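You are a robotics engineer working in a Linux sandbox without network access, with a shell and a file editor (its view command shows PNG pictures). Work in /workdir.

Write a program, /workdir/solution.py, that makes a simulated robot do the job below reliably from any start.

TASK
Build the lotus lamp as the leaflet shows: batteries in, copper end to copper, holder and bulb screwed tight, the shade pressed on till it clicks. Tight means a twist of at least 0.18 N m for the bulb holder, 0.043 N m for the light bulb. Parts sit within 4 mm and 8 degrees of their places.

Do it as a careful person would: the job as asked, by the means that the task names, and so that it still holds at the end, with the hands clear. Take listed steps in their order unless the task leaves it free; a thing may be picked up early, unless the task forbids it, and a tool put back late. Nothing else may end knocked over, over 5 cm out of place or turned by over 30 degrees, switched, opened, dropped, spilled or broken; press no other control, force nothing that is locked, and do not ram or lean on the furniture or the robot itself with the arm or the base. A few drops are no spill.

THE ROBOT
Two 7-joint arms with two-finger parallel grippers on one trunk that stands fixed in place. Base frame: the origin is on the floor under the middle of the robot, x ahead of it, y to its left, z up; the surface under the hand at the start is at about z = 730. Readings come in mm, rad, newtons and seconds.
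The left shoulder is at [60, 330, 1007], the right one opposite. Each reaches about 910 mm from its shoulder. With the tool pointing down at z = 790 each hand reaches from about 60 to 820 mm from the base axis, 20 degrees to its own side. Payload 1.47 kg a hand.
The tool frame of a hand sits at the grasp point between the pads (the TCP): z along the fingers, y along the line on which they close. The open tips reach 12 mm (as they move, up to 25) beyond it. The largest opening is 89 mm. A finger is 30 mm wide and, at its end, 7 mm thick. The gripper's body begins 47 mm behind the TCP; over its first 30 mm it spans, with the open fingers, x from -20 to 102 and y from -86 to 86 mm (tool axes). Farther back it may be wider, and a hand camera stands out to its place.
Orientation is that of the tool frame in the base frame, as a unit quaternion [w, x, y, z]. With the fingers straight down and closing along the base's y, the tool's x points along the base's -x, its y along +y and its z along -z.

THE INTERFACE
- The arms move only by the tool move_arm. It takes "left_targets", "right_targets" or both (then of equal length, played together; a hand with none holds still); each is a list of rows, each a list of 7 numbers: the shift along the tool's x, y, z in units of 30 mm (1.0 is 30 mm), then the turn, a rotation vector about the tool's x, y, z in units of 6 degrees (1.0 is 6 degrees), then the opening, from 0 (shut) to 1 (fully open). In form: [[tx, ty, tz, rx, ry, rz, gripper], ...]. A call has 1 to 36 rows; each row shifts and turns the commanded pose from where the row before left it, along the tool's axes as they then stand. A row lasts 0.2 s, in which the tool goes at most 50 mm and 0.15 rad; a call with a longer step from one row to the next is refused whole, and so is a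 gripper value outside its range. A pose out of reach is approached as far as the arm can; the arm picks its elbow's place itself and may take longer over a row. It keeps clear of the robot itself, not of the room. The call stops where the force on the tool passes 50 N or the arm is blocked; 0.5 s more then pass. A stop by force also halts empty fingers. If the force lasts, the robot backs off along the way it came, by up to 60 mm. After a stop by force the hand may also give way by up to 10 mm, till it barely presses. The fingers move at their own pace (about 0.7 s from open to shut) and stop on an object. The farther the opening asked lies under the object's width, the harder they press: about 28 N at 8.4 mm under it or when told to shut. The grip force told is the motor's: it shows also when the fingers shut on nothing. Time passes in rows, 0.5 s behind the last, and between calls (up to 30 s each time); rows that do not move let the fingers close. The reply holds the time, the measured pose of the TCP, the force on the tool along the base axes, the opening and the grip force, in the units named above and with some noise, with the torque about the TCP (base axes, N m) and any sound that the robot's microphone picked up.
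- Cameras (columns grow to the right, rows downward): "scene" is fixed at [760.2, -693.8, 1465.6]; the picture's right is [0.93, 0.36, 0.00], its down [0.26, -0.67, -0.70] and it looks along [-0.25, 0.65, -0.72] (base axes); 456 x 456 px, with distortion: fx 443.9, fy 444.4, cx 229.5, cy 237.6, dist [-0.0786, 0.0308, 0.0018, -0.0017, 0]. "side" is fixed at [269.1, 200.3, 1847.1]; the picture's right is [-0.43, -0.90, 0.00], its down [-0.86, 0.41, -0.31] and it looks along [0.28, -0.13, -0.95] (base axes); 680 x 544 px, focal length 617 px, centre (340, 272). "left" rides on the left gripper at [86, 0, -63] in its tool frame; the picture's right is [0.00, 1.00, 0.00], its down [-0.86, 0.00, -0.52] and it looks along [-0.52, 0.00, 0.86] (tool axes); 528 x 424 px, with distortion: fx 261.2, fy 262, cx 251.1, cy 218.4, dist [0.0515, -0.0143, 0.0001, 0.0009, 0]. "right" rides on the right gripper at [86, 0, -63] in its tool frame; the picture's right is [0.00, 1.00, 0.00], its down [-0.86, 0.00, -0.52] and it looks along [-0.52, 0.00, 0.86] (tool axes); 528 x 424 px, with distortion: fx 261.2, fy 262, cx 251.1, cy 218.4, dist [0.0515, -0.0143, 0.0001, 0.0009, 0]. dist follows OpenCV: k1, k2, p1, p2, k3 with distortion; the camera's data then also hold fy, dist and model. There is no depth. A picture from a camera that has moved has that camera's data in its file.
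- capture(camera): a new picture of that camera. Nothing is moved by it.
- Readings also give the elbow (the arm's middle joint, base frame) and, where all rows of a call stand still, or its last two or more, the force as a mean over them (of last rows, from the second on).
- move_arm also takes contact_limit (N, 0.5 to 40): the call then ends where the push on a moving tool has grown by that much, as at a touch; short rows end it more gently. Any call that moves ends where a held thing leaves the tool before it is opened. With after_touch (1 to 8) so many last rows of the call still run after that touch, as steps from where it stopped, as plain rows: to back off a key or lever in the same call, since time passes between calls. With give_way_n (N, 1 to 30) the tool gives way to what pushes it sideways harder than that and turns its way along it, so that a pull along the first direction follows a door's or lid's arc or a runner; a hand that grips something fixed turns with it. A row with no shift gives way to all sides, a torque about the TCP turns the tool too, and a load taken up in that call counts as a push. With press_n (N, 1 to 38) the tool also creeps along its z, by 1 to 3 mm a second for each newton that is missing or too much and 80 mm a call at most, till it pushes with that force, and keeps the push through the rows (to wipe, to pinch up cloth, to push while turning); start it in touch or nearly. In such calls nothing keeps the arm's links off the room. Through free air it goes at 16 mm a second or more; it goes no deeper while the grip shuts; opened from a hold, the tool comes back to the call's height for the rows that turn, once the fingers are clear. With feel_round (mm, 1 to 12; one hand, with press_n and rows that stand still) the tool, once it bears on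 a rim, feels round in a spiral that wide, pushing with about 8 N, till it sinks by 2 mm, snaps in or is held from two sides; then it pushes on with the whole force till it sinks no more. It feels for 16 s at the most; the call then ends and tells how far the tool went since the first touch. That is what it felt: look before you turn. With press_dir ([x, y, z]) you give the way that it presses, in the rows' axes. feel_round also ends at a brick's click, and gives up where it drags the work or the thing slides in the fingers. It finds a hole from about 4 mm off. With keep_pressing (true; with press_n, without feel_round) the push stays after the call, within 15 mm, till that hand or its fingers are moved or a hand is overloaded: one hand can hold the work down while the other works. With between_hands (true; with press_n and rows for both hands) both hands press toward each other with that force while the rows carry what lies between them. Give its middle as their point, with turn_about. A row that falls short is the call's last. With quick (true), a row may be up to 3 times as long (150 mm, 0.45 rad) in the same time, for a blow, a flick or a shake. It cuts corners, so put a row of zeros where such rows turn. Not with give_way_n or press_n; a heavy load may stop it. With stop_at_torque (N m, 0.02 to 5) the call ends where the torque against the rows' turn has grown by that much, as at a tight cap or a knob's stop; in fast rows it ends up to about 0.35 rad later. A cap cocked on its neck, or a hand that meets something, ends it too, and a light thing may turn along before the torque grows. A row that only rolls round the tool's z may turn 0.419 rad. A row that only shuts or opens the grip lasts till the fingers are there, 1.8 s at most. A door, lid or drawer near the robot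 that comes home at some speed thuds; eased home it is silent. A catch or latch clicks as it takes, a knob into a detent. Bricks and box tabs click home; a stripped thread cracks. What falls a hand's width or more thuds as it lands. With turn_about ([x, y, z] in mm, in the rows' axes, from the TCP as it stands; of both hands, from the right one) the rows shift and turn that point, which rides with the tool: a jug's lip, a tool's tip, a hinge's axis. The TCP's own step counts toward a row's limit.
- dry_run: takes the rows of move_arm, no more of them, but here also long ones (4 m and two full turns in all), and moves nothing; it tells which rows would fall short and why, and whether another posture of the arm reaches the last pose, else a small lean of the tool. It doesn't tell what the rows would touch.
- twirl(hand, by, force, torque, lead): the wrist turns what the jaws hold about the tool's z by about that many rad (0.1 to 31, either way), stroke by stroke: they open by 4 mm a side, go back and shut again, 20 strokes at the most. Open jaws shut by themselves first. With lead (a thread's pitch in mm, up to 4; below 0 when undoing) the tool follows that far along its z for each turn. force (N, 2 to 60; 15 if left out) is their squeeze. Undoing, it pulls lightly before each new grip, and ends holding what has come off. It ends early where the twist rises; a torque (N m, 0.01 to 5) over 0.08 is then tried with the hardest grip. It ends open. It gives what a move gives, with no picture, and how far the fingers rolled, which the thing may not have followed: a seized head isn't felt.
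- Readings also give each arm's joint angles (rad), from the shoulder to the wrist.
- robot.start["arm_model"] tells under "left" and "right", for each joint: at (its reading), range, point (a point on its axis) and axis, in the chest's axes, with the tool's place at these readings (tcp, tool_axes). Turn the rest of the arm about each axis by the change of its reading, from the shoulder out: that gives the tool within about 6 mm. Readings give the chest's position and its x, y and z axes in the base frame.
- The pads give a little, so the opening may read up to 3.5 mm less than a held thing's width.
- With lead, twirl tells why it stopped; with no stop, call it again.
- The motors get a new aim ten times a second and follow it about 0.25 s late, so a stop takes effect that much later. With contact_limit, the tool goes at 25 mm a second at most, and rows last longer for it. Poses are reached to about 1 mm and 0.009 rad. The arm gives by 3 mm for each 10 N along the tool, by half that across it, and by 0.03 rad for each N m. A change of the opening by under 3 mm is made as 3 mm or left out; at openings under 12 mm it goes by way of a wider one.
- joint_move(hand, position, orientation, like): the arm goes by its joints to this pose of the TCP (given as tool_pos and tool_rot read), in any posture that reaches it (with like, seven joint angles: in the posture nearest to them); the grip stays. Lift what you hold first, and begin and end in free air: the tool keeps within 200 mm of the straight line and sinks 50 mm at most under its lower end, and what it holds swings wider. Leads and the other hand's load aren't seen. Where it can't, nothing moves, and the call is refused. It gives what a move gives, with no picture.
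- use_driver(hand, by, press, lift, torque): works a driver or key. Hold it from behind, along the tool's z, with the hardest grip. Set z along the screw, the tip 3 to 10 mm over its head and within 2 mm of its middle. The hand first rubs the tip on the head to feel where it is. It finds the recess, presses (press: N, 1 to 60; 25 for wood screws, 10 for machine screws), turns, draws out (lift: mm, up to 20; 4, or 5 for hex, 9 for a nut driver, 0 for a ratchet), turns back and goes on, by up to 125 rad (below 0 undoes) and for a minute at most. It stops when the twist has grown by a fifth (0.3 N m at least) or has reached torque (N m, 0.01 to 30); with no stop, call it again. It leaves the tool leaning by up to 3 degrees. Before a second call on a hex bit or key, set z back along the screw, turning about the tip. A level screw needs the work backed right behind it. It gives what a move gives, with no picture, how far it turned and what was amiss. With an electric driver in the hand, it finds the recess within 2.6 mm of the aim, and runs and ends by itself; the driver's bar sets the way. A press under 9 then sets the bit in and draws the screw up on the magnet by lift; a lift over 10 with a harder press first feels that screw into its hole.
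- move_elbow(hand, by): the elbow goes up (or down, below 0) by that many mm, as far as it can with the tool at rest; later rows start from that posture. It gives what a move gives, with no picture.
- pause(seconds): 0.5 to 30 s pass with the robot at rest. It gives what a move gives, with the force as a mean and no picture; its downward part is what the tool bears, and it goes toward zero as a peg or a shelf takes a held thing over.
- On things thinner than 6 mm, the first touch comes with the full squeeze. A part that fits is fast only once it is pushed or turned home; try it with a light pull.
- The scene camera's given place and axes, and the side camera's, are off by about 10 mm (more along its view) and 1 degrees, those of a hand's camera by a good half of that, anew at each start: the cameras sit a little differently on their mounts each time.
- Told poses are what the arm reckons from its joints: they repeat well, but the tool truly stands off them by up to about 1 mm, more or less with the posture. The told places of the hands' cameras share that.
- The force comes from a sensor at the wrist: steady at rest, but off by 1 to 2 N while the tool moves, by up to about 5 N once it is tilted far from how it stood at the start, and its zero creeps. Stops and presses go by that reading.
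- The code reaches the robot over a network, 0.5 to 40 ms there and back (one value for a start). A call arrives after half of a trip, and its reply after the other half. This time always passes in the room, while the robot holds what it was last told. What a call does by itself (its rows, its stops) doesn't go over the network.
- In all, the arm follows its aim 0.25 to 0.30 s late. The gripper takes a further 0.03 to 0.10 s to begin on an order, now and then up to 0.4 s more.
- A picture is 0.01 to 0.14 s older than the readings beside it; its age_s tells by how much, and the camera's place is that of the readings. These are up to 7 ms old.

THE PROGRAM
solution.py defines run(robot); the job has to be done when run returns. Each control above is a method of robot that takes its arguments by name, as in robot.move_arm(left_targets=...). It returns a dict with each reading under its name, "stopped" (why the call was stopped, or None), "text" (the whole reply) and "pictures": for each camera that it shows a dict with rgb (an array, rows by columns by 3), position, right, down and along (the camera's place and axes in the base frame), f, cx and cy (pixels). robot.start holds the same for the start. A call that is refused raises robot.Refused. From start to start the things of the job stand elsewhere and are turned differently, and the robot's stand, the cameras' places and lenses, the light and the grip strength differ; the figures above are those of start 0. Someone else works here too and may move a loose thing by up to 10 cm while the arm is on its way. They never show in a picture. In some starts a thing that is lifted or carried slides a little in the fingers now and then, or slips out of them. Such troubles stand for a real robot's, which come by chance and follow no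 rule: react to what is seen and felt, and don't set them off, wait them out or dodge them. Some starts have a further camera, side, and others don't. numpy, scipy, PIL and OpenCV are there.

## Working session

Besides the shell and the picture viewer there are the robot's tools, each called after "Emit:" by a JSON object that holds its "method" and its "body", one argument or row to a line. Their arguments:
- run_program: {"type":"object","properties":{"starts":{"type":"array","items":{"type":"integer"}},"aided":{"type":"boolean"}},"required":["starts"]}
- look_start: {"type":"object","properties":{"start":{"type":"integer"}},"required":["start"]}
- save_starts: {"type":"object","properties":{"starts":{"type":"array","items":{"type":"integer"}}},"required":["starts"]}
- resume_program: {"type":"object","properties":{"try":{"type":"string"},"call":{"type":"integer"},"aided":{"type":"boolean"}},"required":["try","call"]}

Start 0 reads:
clock: 0.0
left_tool_pos: [482.7, 228.8, 1000.6]
left_tool_rot: [0.001, -0.001, 1.0, -0.001]
left_wrist_force: [0.0, 0.0, 0.0]
left_wrist_torque: [0.0, 0.0, 0.0]
left_finger_gap: 88.8
left_finger_force: 0.1
left_joint angles: [1.621, -0.471, -1.192, 2.073, -0.456, 1.283, -2.531]
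left_elbow: [113.8, 443.0, 1277.1]
right_tool_pos: [408.7, -216.4, 1070.0]
right_tool_rot: [0.0, 0.0, 1.0, 0.0]
right_wrist_force: [0.0, 0.0, 0.0]
right_wrist_torque: [0.0, 0.0, 0.0]
right_finger_gap: 88.8
right_finger_force: 0.0
right_joint angles: [1.368, -0.602, -0.782, 2.101, -0.412, 1.501, -2.428]
right_elbow: [69.1, -469.9, 1269.9]
chest position: [0.1, 0.1, 1006.8]
chest axes: [[1.0, 0.0004, 0.0], [-0.0004, 1.0, 0.0], [0.0, 0.0, 1.0]]
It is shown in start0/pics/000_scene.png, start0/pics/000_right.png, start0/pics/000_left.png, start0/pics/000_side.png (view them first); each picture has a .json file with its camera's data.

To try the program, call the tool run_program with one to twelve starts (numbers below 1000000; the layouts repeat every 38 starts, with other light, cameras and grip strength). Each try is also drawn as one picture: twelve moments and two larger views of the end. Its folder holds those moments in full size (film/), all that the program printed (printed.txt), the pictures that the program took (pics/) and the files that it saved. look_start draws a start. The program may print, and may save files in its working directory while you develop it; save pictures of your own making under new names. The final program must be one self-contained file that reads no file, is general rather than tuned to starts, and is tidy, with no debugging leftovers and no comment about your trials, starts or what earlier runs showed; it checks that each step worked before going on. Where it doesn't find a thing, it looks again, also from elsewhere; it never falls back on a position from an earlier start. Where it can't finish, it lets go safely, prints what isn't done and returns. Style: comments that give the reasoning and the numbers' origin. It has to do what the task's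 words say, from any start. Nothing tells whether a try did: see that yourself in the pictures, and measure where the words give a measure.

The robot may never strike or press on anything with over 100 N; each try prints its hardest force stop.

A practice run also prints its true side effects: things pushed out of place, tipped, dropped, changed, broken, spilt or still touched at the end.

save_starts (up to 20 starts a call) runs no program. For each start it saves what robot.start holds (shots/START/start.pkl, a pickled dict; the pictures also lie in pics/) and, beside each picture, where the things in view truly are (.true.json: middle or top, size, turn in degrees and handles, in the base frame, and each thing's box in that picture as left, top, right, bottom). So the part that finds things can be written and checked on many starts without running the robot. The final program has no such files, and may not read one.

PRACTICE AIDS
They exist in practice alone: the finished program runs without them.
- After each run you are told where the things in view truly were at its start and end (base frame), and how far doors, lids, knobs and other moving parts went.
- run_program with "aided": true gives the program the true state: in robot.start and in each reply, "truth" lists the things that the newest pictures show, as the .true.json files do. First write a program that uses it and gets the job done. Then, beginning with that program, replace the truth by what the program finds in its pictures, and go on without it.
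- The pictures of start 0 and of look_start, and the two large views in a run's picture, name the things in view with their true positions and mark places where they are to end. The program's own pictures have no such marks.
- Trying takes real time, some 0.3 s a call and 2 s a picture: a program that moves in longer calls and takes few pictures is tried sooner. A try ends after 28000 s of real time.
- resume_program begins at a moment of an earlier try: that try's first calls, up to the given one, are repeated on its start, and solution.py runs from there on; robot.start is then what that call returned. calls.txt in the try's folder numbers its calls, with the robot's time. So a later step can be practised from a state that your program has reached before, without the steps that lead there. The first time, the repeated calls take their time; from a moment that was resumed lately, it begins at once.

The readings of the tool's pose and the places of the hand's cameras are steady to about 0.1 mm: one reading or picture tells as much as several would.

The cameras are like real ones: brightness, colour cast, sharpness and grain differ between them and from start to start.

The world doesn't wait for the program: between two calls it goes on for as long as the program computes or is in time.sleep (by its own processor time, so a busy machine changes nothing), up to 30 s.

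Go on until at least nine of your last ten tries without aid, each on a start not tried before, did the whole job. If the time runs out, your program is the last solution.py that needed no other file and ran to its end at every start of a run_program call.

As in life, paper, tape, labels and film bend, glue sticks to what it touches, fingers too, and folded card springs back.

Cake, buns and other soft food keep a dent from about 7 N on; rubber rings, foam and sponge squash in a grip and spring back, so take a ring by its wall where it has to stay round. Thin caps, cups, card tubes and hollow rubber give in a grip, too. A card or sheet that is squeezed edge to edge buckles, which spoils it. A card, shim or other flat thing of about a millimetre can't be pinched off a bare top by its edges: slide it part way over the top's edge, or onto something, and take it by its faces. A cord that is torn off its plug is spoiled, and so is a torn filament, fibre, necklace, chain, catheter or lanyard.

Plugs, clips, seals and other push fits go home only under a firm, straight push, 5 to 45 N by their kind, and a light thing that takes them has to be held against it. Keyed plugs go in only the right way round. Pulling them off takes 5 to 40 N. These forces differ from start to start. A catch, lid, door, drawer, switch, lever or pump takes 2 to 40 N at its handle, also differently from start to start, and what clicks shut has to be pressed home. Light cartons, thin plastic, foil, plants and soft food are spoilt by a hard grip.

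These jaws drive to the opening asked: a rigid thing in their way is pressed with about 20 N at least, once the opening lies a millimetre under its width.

```bash
cd /workdir; ls -laR . | head -50; cat start0/pics/*.json; nproc; free -g; python3 -V
```

```text
.:
total 16
drwxr-xr-x  4 agent agent 4096 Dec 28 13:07 .
drwxr-xr-x 22 root  root  4096 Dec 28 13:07 ..
drwxr-xr-x  2 agent agent 4096 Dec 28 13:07 pics
drwxr-xr-x  3 agent agent 4096 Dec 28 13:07 start0

./pics:
total 8
drwxr-xr-x 2 agent agent 4096 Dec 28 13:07 .
drwxr-xr-x 4 agent agent 4096 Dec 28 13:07 ..

./start0:
total 12
drwxr-xr-x 3 agent agent 4096 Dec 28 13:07 .
drwxr-xr-x 4 agent agent 4096 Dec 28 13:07 ..
drwxr-xr-x 2 agent agent 4096 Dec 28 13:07 pics

./start0/pics:
total 1564
drwxr-xr-x 2 agent agent   4096 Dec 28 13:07 .
drwxr-xr-x 3 agent agent   4096 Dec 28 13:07 ..
-rw-r--r-- 1 agent agent    271 Jan  1  1970 000_left.json
-rw-r--r-- 1 agent agent 353028 Jan  1  1970 000_left.png
-rw-r--r-- 1 agent agent    272 Jan  1  1970 000_right.json
-rw-r--r-- 1 agent agent 320422 Jan  1  1970 000_right.png
-rw-r--r-- 1 agent agent    274 Jan  1  1970 000_scene.json
-rw-r--r-- 1 agent agent 322212 Jan  1  1970 000_scene.png
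-rw-r--r-- 1 agent agent    196 Jan  1  1970 000_side.json
-rw-r--r-- 1 agent agent 571814 Jan  1  1970 000_side.png
{"position": [396.3, 228.1, 1063.6], "right": [-0.003, 1.0, -0.0013], "down": [0.8542, 0.0033, 0.5199], "along": [0.5199, 0.0004, -0.8542], "f": 261.2, "cx": 251.1, "cy": 218.4, "fy": 262.0, "dist": [0.0515, -0.0143, 0.0001, 0.0009, 0], "model": "radial", "age_s": 0.015}{"position": [323.1, -216.4, 1132.7], "right": [-0.0019, 1.0, -0.0008], "down": [0.8556, 0.002, 0.5177], "along": [0.5177, 0.0003, -0.8556], "f": 261.2, "cx": 251.1, "cy": 218.4, "fy": 262.0, "dist": [0.0515, -0.0143, 0.0001, 0.0009, 0], "model": "radial", "age_s": 0.013}{"position": [760.2, -693.8, 1465.6], "right": [0.9323, 0.3616, 0.0], "down": [0.2589, -0.6675, -0.6981], "along": [-0.2524, 0.6509, -0.716], "f": 443.9, "cx": 229.5, "cy": 237.6, "fy": 444.4, "dist": [-0.0786, 0.0308, 0.0018, -0.0017, 0], "model": "radial", "age_s": 0.092}{"position": [269.1, 200.3, 1847.1], "right": [-0.4297, -0.903, 0.0], "down": [-0.8586, 0.4086, -0.3097], "along": [0.2797, -0.1331, -0.9508], "f": 617.2, "cx": 340.0, "cy": 272.0, "age_s": 0.083}2
               total        used        free      shared  buff/cache   available
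Mem:               3           0           3           0           0           3
Swap:              0           0           0
Python 3.13.15
```

View /workdir/start0/pics/000_scene.png

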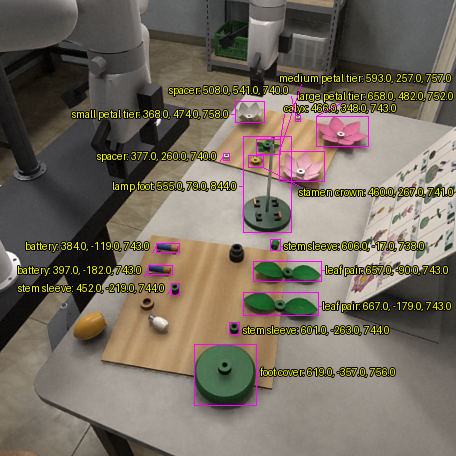

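View /workdir/start0/pics/000_right.png

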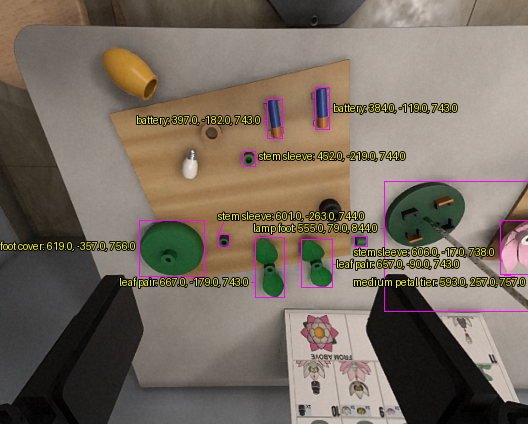

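View /workdir/start0/pics/000_left.png

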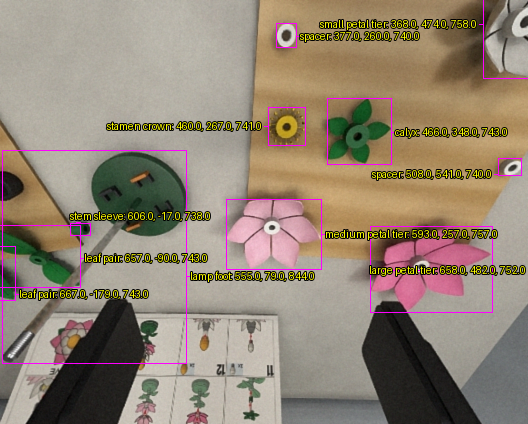

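View /workdir/start0/pics/000_side.png

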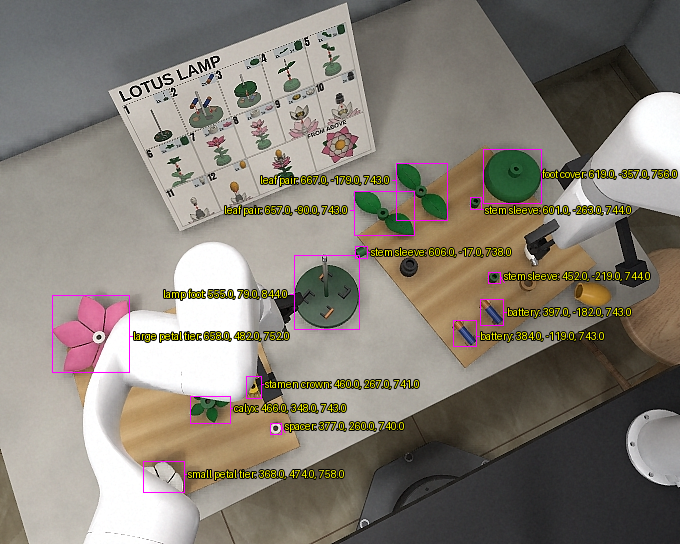

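Emit:
{"method": "save_starts", "body": {
  "starts": [0,1,2,3,4,5,6,7,8,9,10,11,12,13,14,15,16,17,18,19]
}}

```text
shots/0: start.pkl, pics/000_scene.true.json, pics/000_right.true.json, pics/000_left.true.json, pics/000_side.true.json
shots/1: start.pkl, pics/000_scene.true.json, pics/000_right.true.json, pics/000_left.true.json, pics/000_side.true.json
shots/2: start.pkl, pics/000_scene.true.json, pics/000_right.true.json, pics/000_left.true.json, pics/000_side.true.json
shots/3: start.pkl, pics/000_scene.true.json, pics/000_right.true.json, pics/000_left.true.json, pics/000_side.true.json
shots/4: start.pkl, pics/000_scene.true.json, pics/000_right.true.json, pics/000_left.true.json, pics/000_side.true.json
shots/5: start.pkl, pics/000_scene.true.json, pics/000_right.true.json, pics/000_left.true.json, pics/000_side.true.json
shots/6: start.pkl, pics/000_scene.true.json, pics/000_right.true.json, pics/000_left.true.json, pics/000_side.true.json
shots/7: start.pkl, pics/000_scene.true.json, pics/000_right.true.json, pics/000_left.true.json, pics/000_side.true.json
shots/8: start.pkl, pics/000_scene.true.json, pics/000_right.true.json, pics/000_left.true.json, pics/000_side.true.json
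shots/9: start.pkl, pics/000_scene.true.json, pics/000_right.true.json, pics/000_left.true.json, pics/000_side.true.json
shots/10: start.pkl, pics/000_scene.true.json, pics/000_right.true.json, pics/000_left.true.json, pics/000_side.true.json
shots/11: start.pkl, pics/000_scene.true.json, pics/000_right.true.json, pics/000_left.true.json, pics/000_side.true.json
shots/12: start.pkl, pics/000_scene.true.json, pics/000_right.true.json, pics/000_left.true.json, pics/000_side.true.json
shots/13: start.pkl, pics/000_scene.true.json, pics/000_right.true.json, pics/000_left.true.json, pics/000_side.true.json
shots/14: start.pkl, pics/000_scene.true.json, pics/000_right.true.json, pics/000_left.true.json, pics/000_side.true.json
shots/15: start.pkl, pics/000_scene.true.json, pics/000_right.true.json, pics/000_left.true.json, pics/000_side.true.json
shots/16: start.pkl, pics/000_scene.true.json, pics/000_right.true.json, pics/000_left.true.json, pics/000_side.true.json
shots/17: start.pkl, pics/000_scene.true.json, pics/000_right.true.json, pics/000_left.true.json, pics/000_side.true.json
shots/18: start.pkl, pics/000_scene.true.json, pics/000_right.true.json, pics/000_left.true.json, pics/000_side.true.json
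shots/19: start.pkl, pics/000_scene.true.json, pics/000_right.true.json, pics/000_left.true.json, pics/000_side.true.json
```

```bash
cd /workdir; ls -R shots | head -40; python3 -c "import cv2, scipy, numpy, PIL; print(cv2.__version__, scipy.__version__, numpy.__version__)"; pip list 2>/dev/null
```

```text
shots:
0
1
10
11
12
13
14
15
16
17
18
19
2
3
4
5
6
7
8
9

shots/0:
pics
start.pkl

shots/0/pics:
000_left.json
000_left.png
000_left.true.json
000_right.json
000_right.png
000_right.true.json
000_scene.json
000_scene.png
000_scene.true.json
000_side.json
000_side.png
000_side.true.json

4.12.0 1.16.1 2.3.5
```

```bash
cd /workdir; cat shots/0/pics/000_scene.true.json; echo; cat shots/0/pics/000_right.true.json; echo; python3 -c "
import pickle
d=pickle.load(open('shots/0/start.pkl','rb'))
for k,v in d.items():
    if k=='pictures':
        for c,p in v.items(): print(c,{a:(b if a!='rgb' else b.shape) for a,b in p.items()})
    else: print(k,v)
"; python3 -c "help('modules')" 2>/dev/null | tr -s ' \n' ' ' | head -c 5000; which gcc g++ cc
```

```text
{"time_s": 0.0, "things": [{"name": "lamp foot", "centre": [555.0, 79.0, 844.0], "size": [120.0, 120.0, 228.0], "yaw": 114.0, "tilt": 0, "foot_top_z": [730.0, 958.0], "box": [243, 136, 291, 232]}, {"name": "battery", "centre": [384.0, -119.0, 743.0], "size": [14.0, 14.0, 50.0], "yaw": -78.0, "tilt": 90, "foot_top_z": [735.0, 751.0], "box": [156, 243, 179, 252]}, {"name": "battery", "centre": [397.0, -182.0, 743.0], "size": [14.0, 14.0, 50.0], "yaw": -78.0, "tilt": 90, "foot_top_z": [735.0, 751.0], "box": [148, 265, 172, 274]}, {"name": "foot cover", "centre": [619.0, -357.0, 756.0], "size": [111.0, 108.0, 40.0], "yaw": 93.0, "tilt": 0, "foot_top_z": [736.0, 776.0], "box": [194, 344, 256, 405]}, {"name": "stem sleeve",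 "centre": [601.0, -263.0, 744.0], "size": [18.0, 18.0, 16.0], "yaw": 143.0, "tilt": 0, "foot_top_z": [736.0, 752.0], "box": [229, 322, 239, 334]}, {"name": "leaf pair", "centre": [657.0, -90.0, 743.0], "size": [153.0, 42.0, 15.0], "yaw": 23.0, "tilt": 11, "foot_top_z": [721.0, 765.0], "box": [253, 261, 321, 281]}, {"name": "stem sleeve", "centre": [452.0, -219.0, 744.0], "size": [18.0, 18.0, 16.0], "yaw": -13.0, "tilt": 0, "foot_top_z": [736.0, 752.0], "box": [171, 283, 179, 295]}, {"name": "leaf pair", "centre": [667.0, -179.0, 743.0], "size": [153.0, 42.0, 15.0], "yaw": -168.0, "tilt": 0, "foot_top_z": [736.0, 751.0], "box": [243, 292, 318, 315]}, {"name": "stem sleeve", "centre": [606.0, -17.0, 738.0], "size": [18.0, 18.0, 16.0], "yaw": -177.0, "tilt": 90, "foot_top_z": [727.0, 750.0], "box": [270, 239, 280, 250]}, {"name": "calyx", "centre": [466.0, 348.0, 743.0], "size": [70.0, 74.0, 14.0], "yaw": 173.0, "tilt": 0, "foot_top_z": [736.0, 750.0], "box": [256, 139, 280, 154]}, {"name": "large petal tier", "centre": [658.0, 482.0, 752.0], "size": [161.0, 139.0, 31.0], "yaw": -62.0, "tilt": 0, "foot_top_z": [736.0, 767.0], "box": [316, 116, 368, 146]}, {"name": "spacer", "centre": [508.0, 541.0, 740.0], "size": [18.0, 18.0, 9.0], "yaw": 50.0, "tilt": 0, "foot_top_z": [736.0, 745.0], "box": [295, 115, 300, 121]}, {"name": "medium petal tier", "centre": [593.0, 257.0, 757.0], "size": [123.0, 107.0, 41.0], "yaw": 151.0, "tilt": 0, "foot_top_z": [736.0, 777.0], "box": [279, 151, 324, 181]}, {"name": "spacer", "centre": [377.0, 260.0, 740.0], "size": [18.0, 18.0, 9.0], "yaw": -16.0, "tilt": 0, "foot_top_z": [736.0, 745.0], "box": [223, 153, 229, 160]}, {"name": "small petal tier", "centre": [368.0, 474.0, 758.0], "size": [92.0, 82.0, 45.0], "yaw": -39.0, "tilt": 0, "foot_top_z":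 [736.0, 781.0], "box": [235, 101, 264, 122]}, {"name": "stamen crown", "centre": [460.0, 267.0, 741.0], "size": [43.0, 43.0, 10.0], "yaw": -97.0, "tilt": 0, "foot_top_z": [736.0, 746.0], "box": [248, 155, 263, 167]}]}
{"time_s": 0.0, "things": [{"name": "lamp foot", "centre": [555.0, 79.0, 844.0], "size": [120.0, 120.0, 228.0], "yaw": 114.0, "tilt": 0, "foot_top_z": [730.0, 958.0], "box": [384, 181, 530, 311]}, {"name": "battery", "centre": [384.0, -119.0, 743.0], "size": [14.0, 14.0, 50.0], "yaw": -78.0, "tilt": 90, "foot_top_z": [735.0, 751.0], "box": [315, 87, 329, 129]}, {"name": "battery", "centre": [397.0, -182.0, 743.0], "size": [14.0, 14.0, 50.0], "yaw": -78.0, "tilt": 90, "foot_top_z": [735.0, 751.0], "box": [267, 99, 282, 138]}, {"name": "foot cover", "centre": [619.0, -357.0, 756.0], "size": [111.0, 108.0, 40.0], "yaw": 93.0, "tilt": 0, "foot_top_z": [736.0, 776.0], "box": [139, 220, 204, 276]}, {"name": "stem sleeve", "centre": [601.0, -263.0, 744.0], "size": [18.0, 18.0, 16.0], "yaw": 143.0, "tilt": 0, "foot_top_z": [736.0, 752.0], "box": [218, 234, 229, 247]}, {"name": "leaf pair", "centre": [657.0, -90.0, 743.0], "size": [153.0, 42.0, 15.0], "yaw": 23.0, "tilt": 11, "foot_top_z": [721.0, 765.0], "box": [301, 239, 332, 287]}, {"name": "stem sleeve", "centre": [452.0, -219.0, 744.0], "size": [18.0, 18.0, 16.0], "yaw": -13.0, "tilt": 0, "foot_top_z": [736.0, 752.0], "box": [243, 151, 255, 166]}, {"name": "leaf pair", "centre": [667.0, -179.0, 743.0], "size": [153.0, 42.0, 15.0], "yaw": -168.0, "tilt": 0, "foot_top_z": [736.0, 751.0], "box": [255, 237, 284, 297]}, {"name": "stem sleeve", "centre": [606.0, -17.0, 738.0], "size": [18.0, 18.0, 16.0], "yaw": -177.0, "tilt": 90, "foot_top_z": [727.0, 750.0], "box": [354, 236, 367, 246]}, {"name": "calyx", "centre":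 [466.0, 348.0, 743.0], "size": [70.0, 74.0, 14.0], "yaw": 173.0, "tilt": 0, "foot_top_z": [736.0, 750.0]}, {"name": "large petal tier", "centre": [658.0, 482.0, 752.0], "size": [161.0, 139.0, 31.0], "yaw": -62.0, "tilt": 0, "foot_top_z": [736.0, 767.0]}, {"name": "spacer", "centre": [508.0, 541.0, 740.0], "size": [18.0, 18.0, 9.0], "yaw": 50.0, "tilt": 0, "foot_top_z": [736.0, 745.0]}, {"name": "medium petal tier", "centre": [593.0, 257.0, 757.0], "size": [123.0, 107.0, 41.0], "yaw": 151.0, "tilt": 0, "foot_top_z": [736.0, 777.0], "box": [500, 220, 529, 274]}, {"name": "spacer", "centre": [377.0, 260.0, 740.0], "size": [18.0, 18.0, 9.0], "yaw": -16.0, "tilt": 0, "foot_top_z": [736.0, 745.0]}, {"name": "small petal tier", "centre": [368.0, 474.0, 758.0], "size": [92.0, 82.0, 45.0], "yaw": -39.0, "tilt": 0, "foot_top_z": [736.0, 781.0]}, {"name": "stamen crown", "centre": [460.0, 267.0, 741.0], "size": [43.0, 43.0, 10.0], "yaw": -97.0, "tilt": 0, "foot_top_z": [736.0, 746.0]}]}
stopped None
text clock: 0.0
left_tool_pos: [482.7, 228.8, 1000.6]
left_tool_rot: [0.001, -0.001, 1.0, -0.001]
left_wrist_force: [0.0, 0.0, 0.0]
left_wrist_torque: [0.0, 0.0, 0.0]
left_finger_gap: 88.8
left_finger_force: 0.1
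left_joint angles: [1.621, -0.471, -1.192, 2.073, -0.456, 1.283, -2.531]
left_elbow: [113.8, 443.0, 1277.1]
right_tool_pos: [408.7, -216.4, 1070.0]
right_tool_rot: [0.0, 0.0, 1.0, 0.0]
right_wrist_force: [0.0, 0.0, 0.0]
right_wrist_torque: [0.0, 0.0, 0.0]
right_finger_gap: 88.8
right_finger_force: 0.0
right_joint angles: [1.368, -0.602, -0.782, 2.101, -0.412, 1.501, -2.428]
right_elbow: [69.1, -469.9, 1269.9]
chest position: [0.1, 0.1, 1006.8]
chest axes: [[1.0, 0.0004, 0.0], [-0.0004, 1.0, 0.0], [0.0, 0.0, 1.0]]
clock 0.0
left_tool_pos [482.7, 228.8, 1000.6]
left_tool_rot [0.001, -0.001, 1.0, -0.001]
left_wrist_force [0.0, 0.0, 0.0]
left_wrist_torque [0.0, 0.0, 0.0]
left_finger_gap 88.8
left_finger_force 0.1
left_joint angles [1.621, -0.471, -1.192, 2.073, -0.456, 1.283, -2.531]
left_elbow [113.8, 443.0, 1277.1]
right_tool_pos [408.7, -216.4, 1070.0]
right_tool_rot [0.0, 0.0, 1.0, 0.0]
right_wrist_force [0.0, 0.0, 0.0]
right_wrist_torque [0.0, 0.0, 0.0]
right_finger_gap 88.8
right_finger_force 0.0
right_joint angles [1.368, -0.602, -0.782, 2.101, -0.412, 1.501, -2.428]
right_elbow [69.1, -469.9, 1269.9]
chest position [0.1, 0.1, 1006.8]
chest axes [[1.0, 0.0004, 0.0], [-0.0004, 1.0, 0.0], [0.0, 0.0, 1.0]]
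scene {'position': array([ 760.2, -693.8, 1465.6]), 'right': array([0.9323, 0.3616, 0.    ]), 'down': array([ 0.2589, -0.6675, -0.6981]), 'along': array([-0.2524,  0.6509, -0.716 ]), 'f': 443.9, 'cx': 229.5, 'cy': 237.6, 'fy': 444.4, 'dist': array([-0.0786,  0.0308,  0.0018, -0.0017,  0.    ]), 'model': 'radial', 'age_s': 0.092, 'rgb': (456, 456, 3)}
right {'position': array([ 323.1, -216.4, 1132.7]), 'right': array([-1.9e-03,  1.0e+00, -8.0e-04]), 'down': array([0.8556, 0.002 , 0.5177]), 'along': array([ 5.177e-01,  3.000e-04, -8.556e-01]), 'f': 261.2, 'cx': 251.1, 'cy': 218.4, 'fy': 262.0, 'dist': array([ 0.0515, -0.0143,  0.0001,  0.0009,  0.    ]), 'model': 'radial', 'age_s': 0.013, 'rgb': (424, 528, 3)}
left {'position': array([ 396.3,  228.1, 1063.6]), 'right': array([-0.003 ,  1.    , -0.0013]), 'down': array([0.8542, 0.0033, 0.5199]), 'along': array([ 5.199e-01,  4.000e-04, -8.542e-01]), 'f': 261.2, 'cx': 251.1, 'cy': 218.4, 'fy': 262.0, 'dist': array([ 0.0515, -0.0143,  0.0001,  0.0009,  0.    ]), 'model': 'radial', 'age_s': 0.015, 'rgb': (424, 528, 3)}
side {'position': array([ 269.1,  200.3, 1847.1]), 'right': array([-0.4297, -0.903 ,  0.    ]), 'down': array([-0.8586,  0.4086, -0.3097]), 'along': array([ 0.2797, -0.1331, -0.9508]), 'f': 617.2, 'cx': 340.0, 'cy': 272.0, 'age_s': 0.083, 'rgb': (544, 680, 3)}
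arm_model {'left': {'at': [1.62193, -0.47211, -1.19189, 2.07275, -0.45605, 1.28317, -2.53143], 'range': [[-3.05433, 3.05433], [-2.02458, 2.05949], [-3.05433, 3.05433], [-0.05236, 3.15905], [-3.05433, 3.05433], [-1.65806, 3.10669], [-3.05433, 3.05433]], 'point': [[60.0, 330.0, 0.0], [60.0, 330.0, 0.0], [66.8, 463.1, 261.0], [114.6, 443.3, 269.8], [419.9, 272.2, 240.3], [419.9, 272.2, 240.3], [482.5, 228.7, 143.5]], 'axis': [[0.0, 0.0, -1.0], [0.9987, -0.0511, 0.0], [-0.0232, -0.4541, -0.8906], [0.4117, 0.8075, -0.4225], [-0.7875, 0.5485, 0.2811], [0.5717, 0.8205, 0.0003], [-0.0024, 0.0013, 1.0]], 'slides': [False, False, False, False, False, False, False], 'tcp': [482.8, 228.5, -6.3], 'tool_axes': [[-1.0, -0.0017, -0.0024], [-0.0017, 1.0, -0.0013], [0.0024, -0.0013, -1.0]]}, 'right': {'at': [1.36886, -0.60179, -0.78138, 2.1005, -0.41172, 1.50133, -2.42793], 'range': [[-3.05433, 3.05433], [-2.02458, 2.05949], [-3.05433, 3.05433], [-0.05236, 3.15905], [-3.05433, 3.05433], [-1.65806, 3.10669], [-3.05433, 3.05433]], 'point': [[60.0, -330.0, 0.0], [60.0, -330.0, 0.0], [26.7, -492.5, 241.5], [69.1, -469.8, 262.6], [351.4, -266.3, 309.6], [351.4, -266.3, 309.6], [408.8, -216.6, 212.6]], 'axis': [[0.0, 0.0, 1.0], [-0.9797, 0.2005, 0.0], [-0.1135, -0.5546, 0.8243], [-0.5792, 0.7111, 0.3987], [0.754, 0.6532, -0.0697], [-0.6548, 0.7558, -0.0005], [0.0001, -0.0006, -1.0]], 'slides': [False, False, False, False, False, False, False], 'tcp': [408.9, -216.7, 62.8], 'tool_axes': [[-1.0, -0.0003, -0.0001], [-0.0003, 1.0, -0.0006], [0.0001, -0.0006, -1.0]]}}
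 Please wait a moment while I gather a list of all available modules... OpenGL _stat fcntl readline PIL _statistics filecmp reprlib __future__ _string fileinput resource __hello__ _strptime fnmatch rlcompleter __phello__ _struct fractions robot_link _abc _suggestions fsspec runpy _aix_support _symtable ftplib sched _android_support _sysconfig functools scipy _apple_support _sysconfigdata__linux_x86_64-linux-gnu gc secrets _ast _testbuffer genericpath select _asyncio _testcapi getopt selectors _bisect _testclinic getpass shelve _blake2 _testclinic_limited gettext shlex _bz2 _testexternalinspection glfw shutil _codecs _testimportmultiple glob signal _codecs_cn _testinternalcapi graphlib site _codecs_hk _testlimitedcapi grp smtplib _codecs_iso2022 _testmultiphase gzip socket _codecs_jp _testsinglephase hashlib socketserver _codecs_kr _thread heapq sqlite3 _codecs_tw _threading_local hmac sre_compile _collections _tokenize html sre_constants _collections_abc _tracemalloc http sre_parse _colorize _typing idlelib ssl _compat_pickle _uuid imaplib stat _compression _warnings importlib statistics _contextvars _weakref importlib_resources string _csv _weakrefset inspect stringprep _ctypes _xxtestfuzz io struct _ctypes_test _zoneinfo ipaddress subprocess _curses abc itertools symtable _curses_panel absl json sys _datetime antigravity keyword sysconfig _dbm argparse linecache syslog _decimal array locale tabnanny _elementtree ast logging tarfile _functools asyncio lzma tempfile _gdbm atexit mailbox termios _hashlib base64 marshal test _heapq bdb math textwrap _imp binascii mimetypes this _interpchannels bisect mmap threading _interpqueues builtins modulefinder time _interpreters bz2 mujoco timeit _io cProfile multiprocessing tkinter _ios_support calendar netrc token _json cmath ntpath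 tokenize _locale cmd nturl2path tomllib _lsprof code numbers trace _lzma codecs numpy traceback _markupbase codeop opcode tracemalloc _md5 collections operator tty _multibytecodec colorsys optparse turtle _multiprocessing compileall os turtledemo _opcode concurrent pathlib types _opcode_metadata configparser pdb typing _operator contextlib pickle typing_extensions _osx_support contextvars pickletools unicodedata _pickle copy pkgutil unittest _posixshmem copyreg platform urllib _posixsubprocess csv plistlib uuid _py_abc ctypes poplib venv _pydatetime curses posix warnings _pydecimal cv2 posixpath wave _pyio dataclasses pprint weakref _pylong datetime profile webbrowser _pyrepl dbm pstats wsgiref _queue decimal pty xml _random difflib pwd xmlrpc _sha1 dis py_compile xxlimited _sha2 doctest pyclbr xxlimited_35 _sha3 email pydoc xxsubtype _signal encodings pydoc_data zipapp _sitebuiltins ensurepip pyexpat zipfile _socket enum queue zipimport _sqlite3 errno quopri zipp _sre etils random zlib _ssl faulthandler re zoneinfo Enter any module name to get more help. Or, type "modules spam" to search for modules whose name or summary contain the string "spam". which: no gcc in (/usr/local/sbin:/usr/local/bin:/usr/sbin:/usr/bin:/sbin:/bin)
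which: no g++ in (/usr/local/sbin:/usr/local/bin:/usr/sbin:/usr/bin:/sbin:/bin)
which: no cc in (/usr/local/sbin:/usr/local/bin:/usr/sbin:/usr/bin:/sbin:/bin)
```

Emit:
{"method": "save_starts", "body": {
  "starts": [20,21,22,23,24,25,26,27,28,29,30,31,32,33,34,35,36,37]
}}

```text
shots/20: start.pkl, pics/000_scene.true.json, pics/000_right.true.json, pics/000_left.true.json, pics/000_side.true.json
shots/21: start.pkl, pics/000_scene.true.json, pics/000_right.true.json, pics/000_left.true.json, pics/000_side.true.json
shots/22: start.pkl, pics/000_scene.true.json, pics/000_right.true.json, pics/000_left.true.json, pics/000_side.true.json
shots/23: start.pkl, pics/000_scene.true.json, pics/000_right.true.json, pics/000_left.true.json, pics/000_side.true.json
shots/24: start.pkl, pics/000_scene.true.json, pics/000_right.true.json, pics/000_left.true.json, pics/000_side.true.json
shots/25: start.pkl, pics/000_scene.true.json, pics/000_right.true.json, pics/000_left.true.json, pics/000_side.true.json
shots/26: start.pkl, pics/000_scene.true.json, pics/000_right.true.json, pics/000_left.true.json, pics/000_side.true.json
shots/27: start.pkl, pics/000_scene.true.json, pics/000_right.true.json, pics/000_left.true.json, pics/000_side.true.json
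shots/28: start.pkl, pics/000_scene.true.json, pics/000_right.true.json, pics/000_left.true.json, pics/000_side.true.json
shots/29: start.pkl, pics/000_scene.true.json, pics/000_right.true.json, pics/000_left.true.json, pics/000_side.true.json
shots/30: start.pkl, pics/000_scene.true.json, pics/000_right.true.json, pics/000_left.true.json, pics/000_side.true.json
shots/31: start.pkl, pics/000_scene.true.json, pics/000_right.true.json, pics/000_left.true.json, pics/000_side.true.json
shots/32: start.pkl, pics/000_scene.true.json, pics/000_right.true.json, pics/000_left.true.json, pics/000_side.true.json
shots/33: start.pkl, pics/000_scene.true.json, pics/000_right.true.json, pics/000_left.true.json, pics/000_side.true.json
shots/34: start.pkl, pics/000_scene.true.json, pics/000_right.true.json, pics/000_left.true.json, pics/000_side.true.json
shots/35: start.pkl, pics/000_scene.true.json, pics/000_right.true.json, pics/000_left.true.json, pics/000_side.true.json
shots/36: start.pkl, pics/000_scene.true.json, pics/000_right.true.json, pics/000_left.true.json, pics/000_side.true.json
shots/37: start.pkl, pics/000_scene.true.json, pics/000_right.true.json, pics/000_left.true.json, pics/000_side.true.json
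```

```bash
cd /workdir; mkdir -p tmp; cat > mont.py <<'EOF'
import sys, cv2, numpy as np
def mont(imgs, cols, out, scale=1.0, labels=None):
    imgs=[cv2.resize(i,None,fx=scale,fy=scale,interpolation=cv2.INTER_AREA if scale<1 else cv2.INTER_CUBIC) for i in imgs]
    h=max(i.shape[0] for i in imgs); w=max(i.shape[1] for i in imgs)
    rows=(len(imgs)+cols-1)//cols
    M=np.zeros((rows*h,cols*w,3),np.uint8)
    for k,i in enumerate(imgs):
        r,c=divmod(k,cols); M[r*h:r*h+i.shape[0],c*w:c*w+i.shape[1]]=i
        if labels: cv2.putText(M,str(labels[k]),(c*w+4,r*h+16),cv2.FONT_HERSHEY_SIMPLEX,0.55,(0,255,255),2)
    cv2.imwrite(out,M)
if __name__=='__main__':
    out=sys.argv[1]; cols=int(sys.argv[2]); scale=float(sys.argv[3]); fs=sys.argv[4:]
    mont([cv2.imread(f) for f in fs],cols,out,scale,[f.split('/')[-1][:-4] if 'shots' not in f else f.split('/')[1] for f in fs])
EOF
python3 mont.py tmp/a.png 4 0.9 $(for i in 0 1 2 3 4 5 6 7 8 9 10 11; do echo shots/$i/pics/000_scene.png; done)
python3 mont.py tmp/b.png 3 0.9 $(for i in 0 1 2 3 4 5 6 7 8 ; do echo shots/$i/pics/000_side.png; done)
python3 -c "
import cv2
im=cv2.imread('shots/0/pics/000_side.png')[0:240,100:390]
cv2.imwrite('tmp/c.png',cv2.resize(im,None,fx=5,fy=5,interpolation=cv2.INTER_CUBIC))"
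```

```text
(no output)
```

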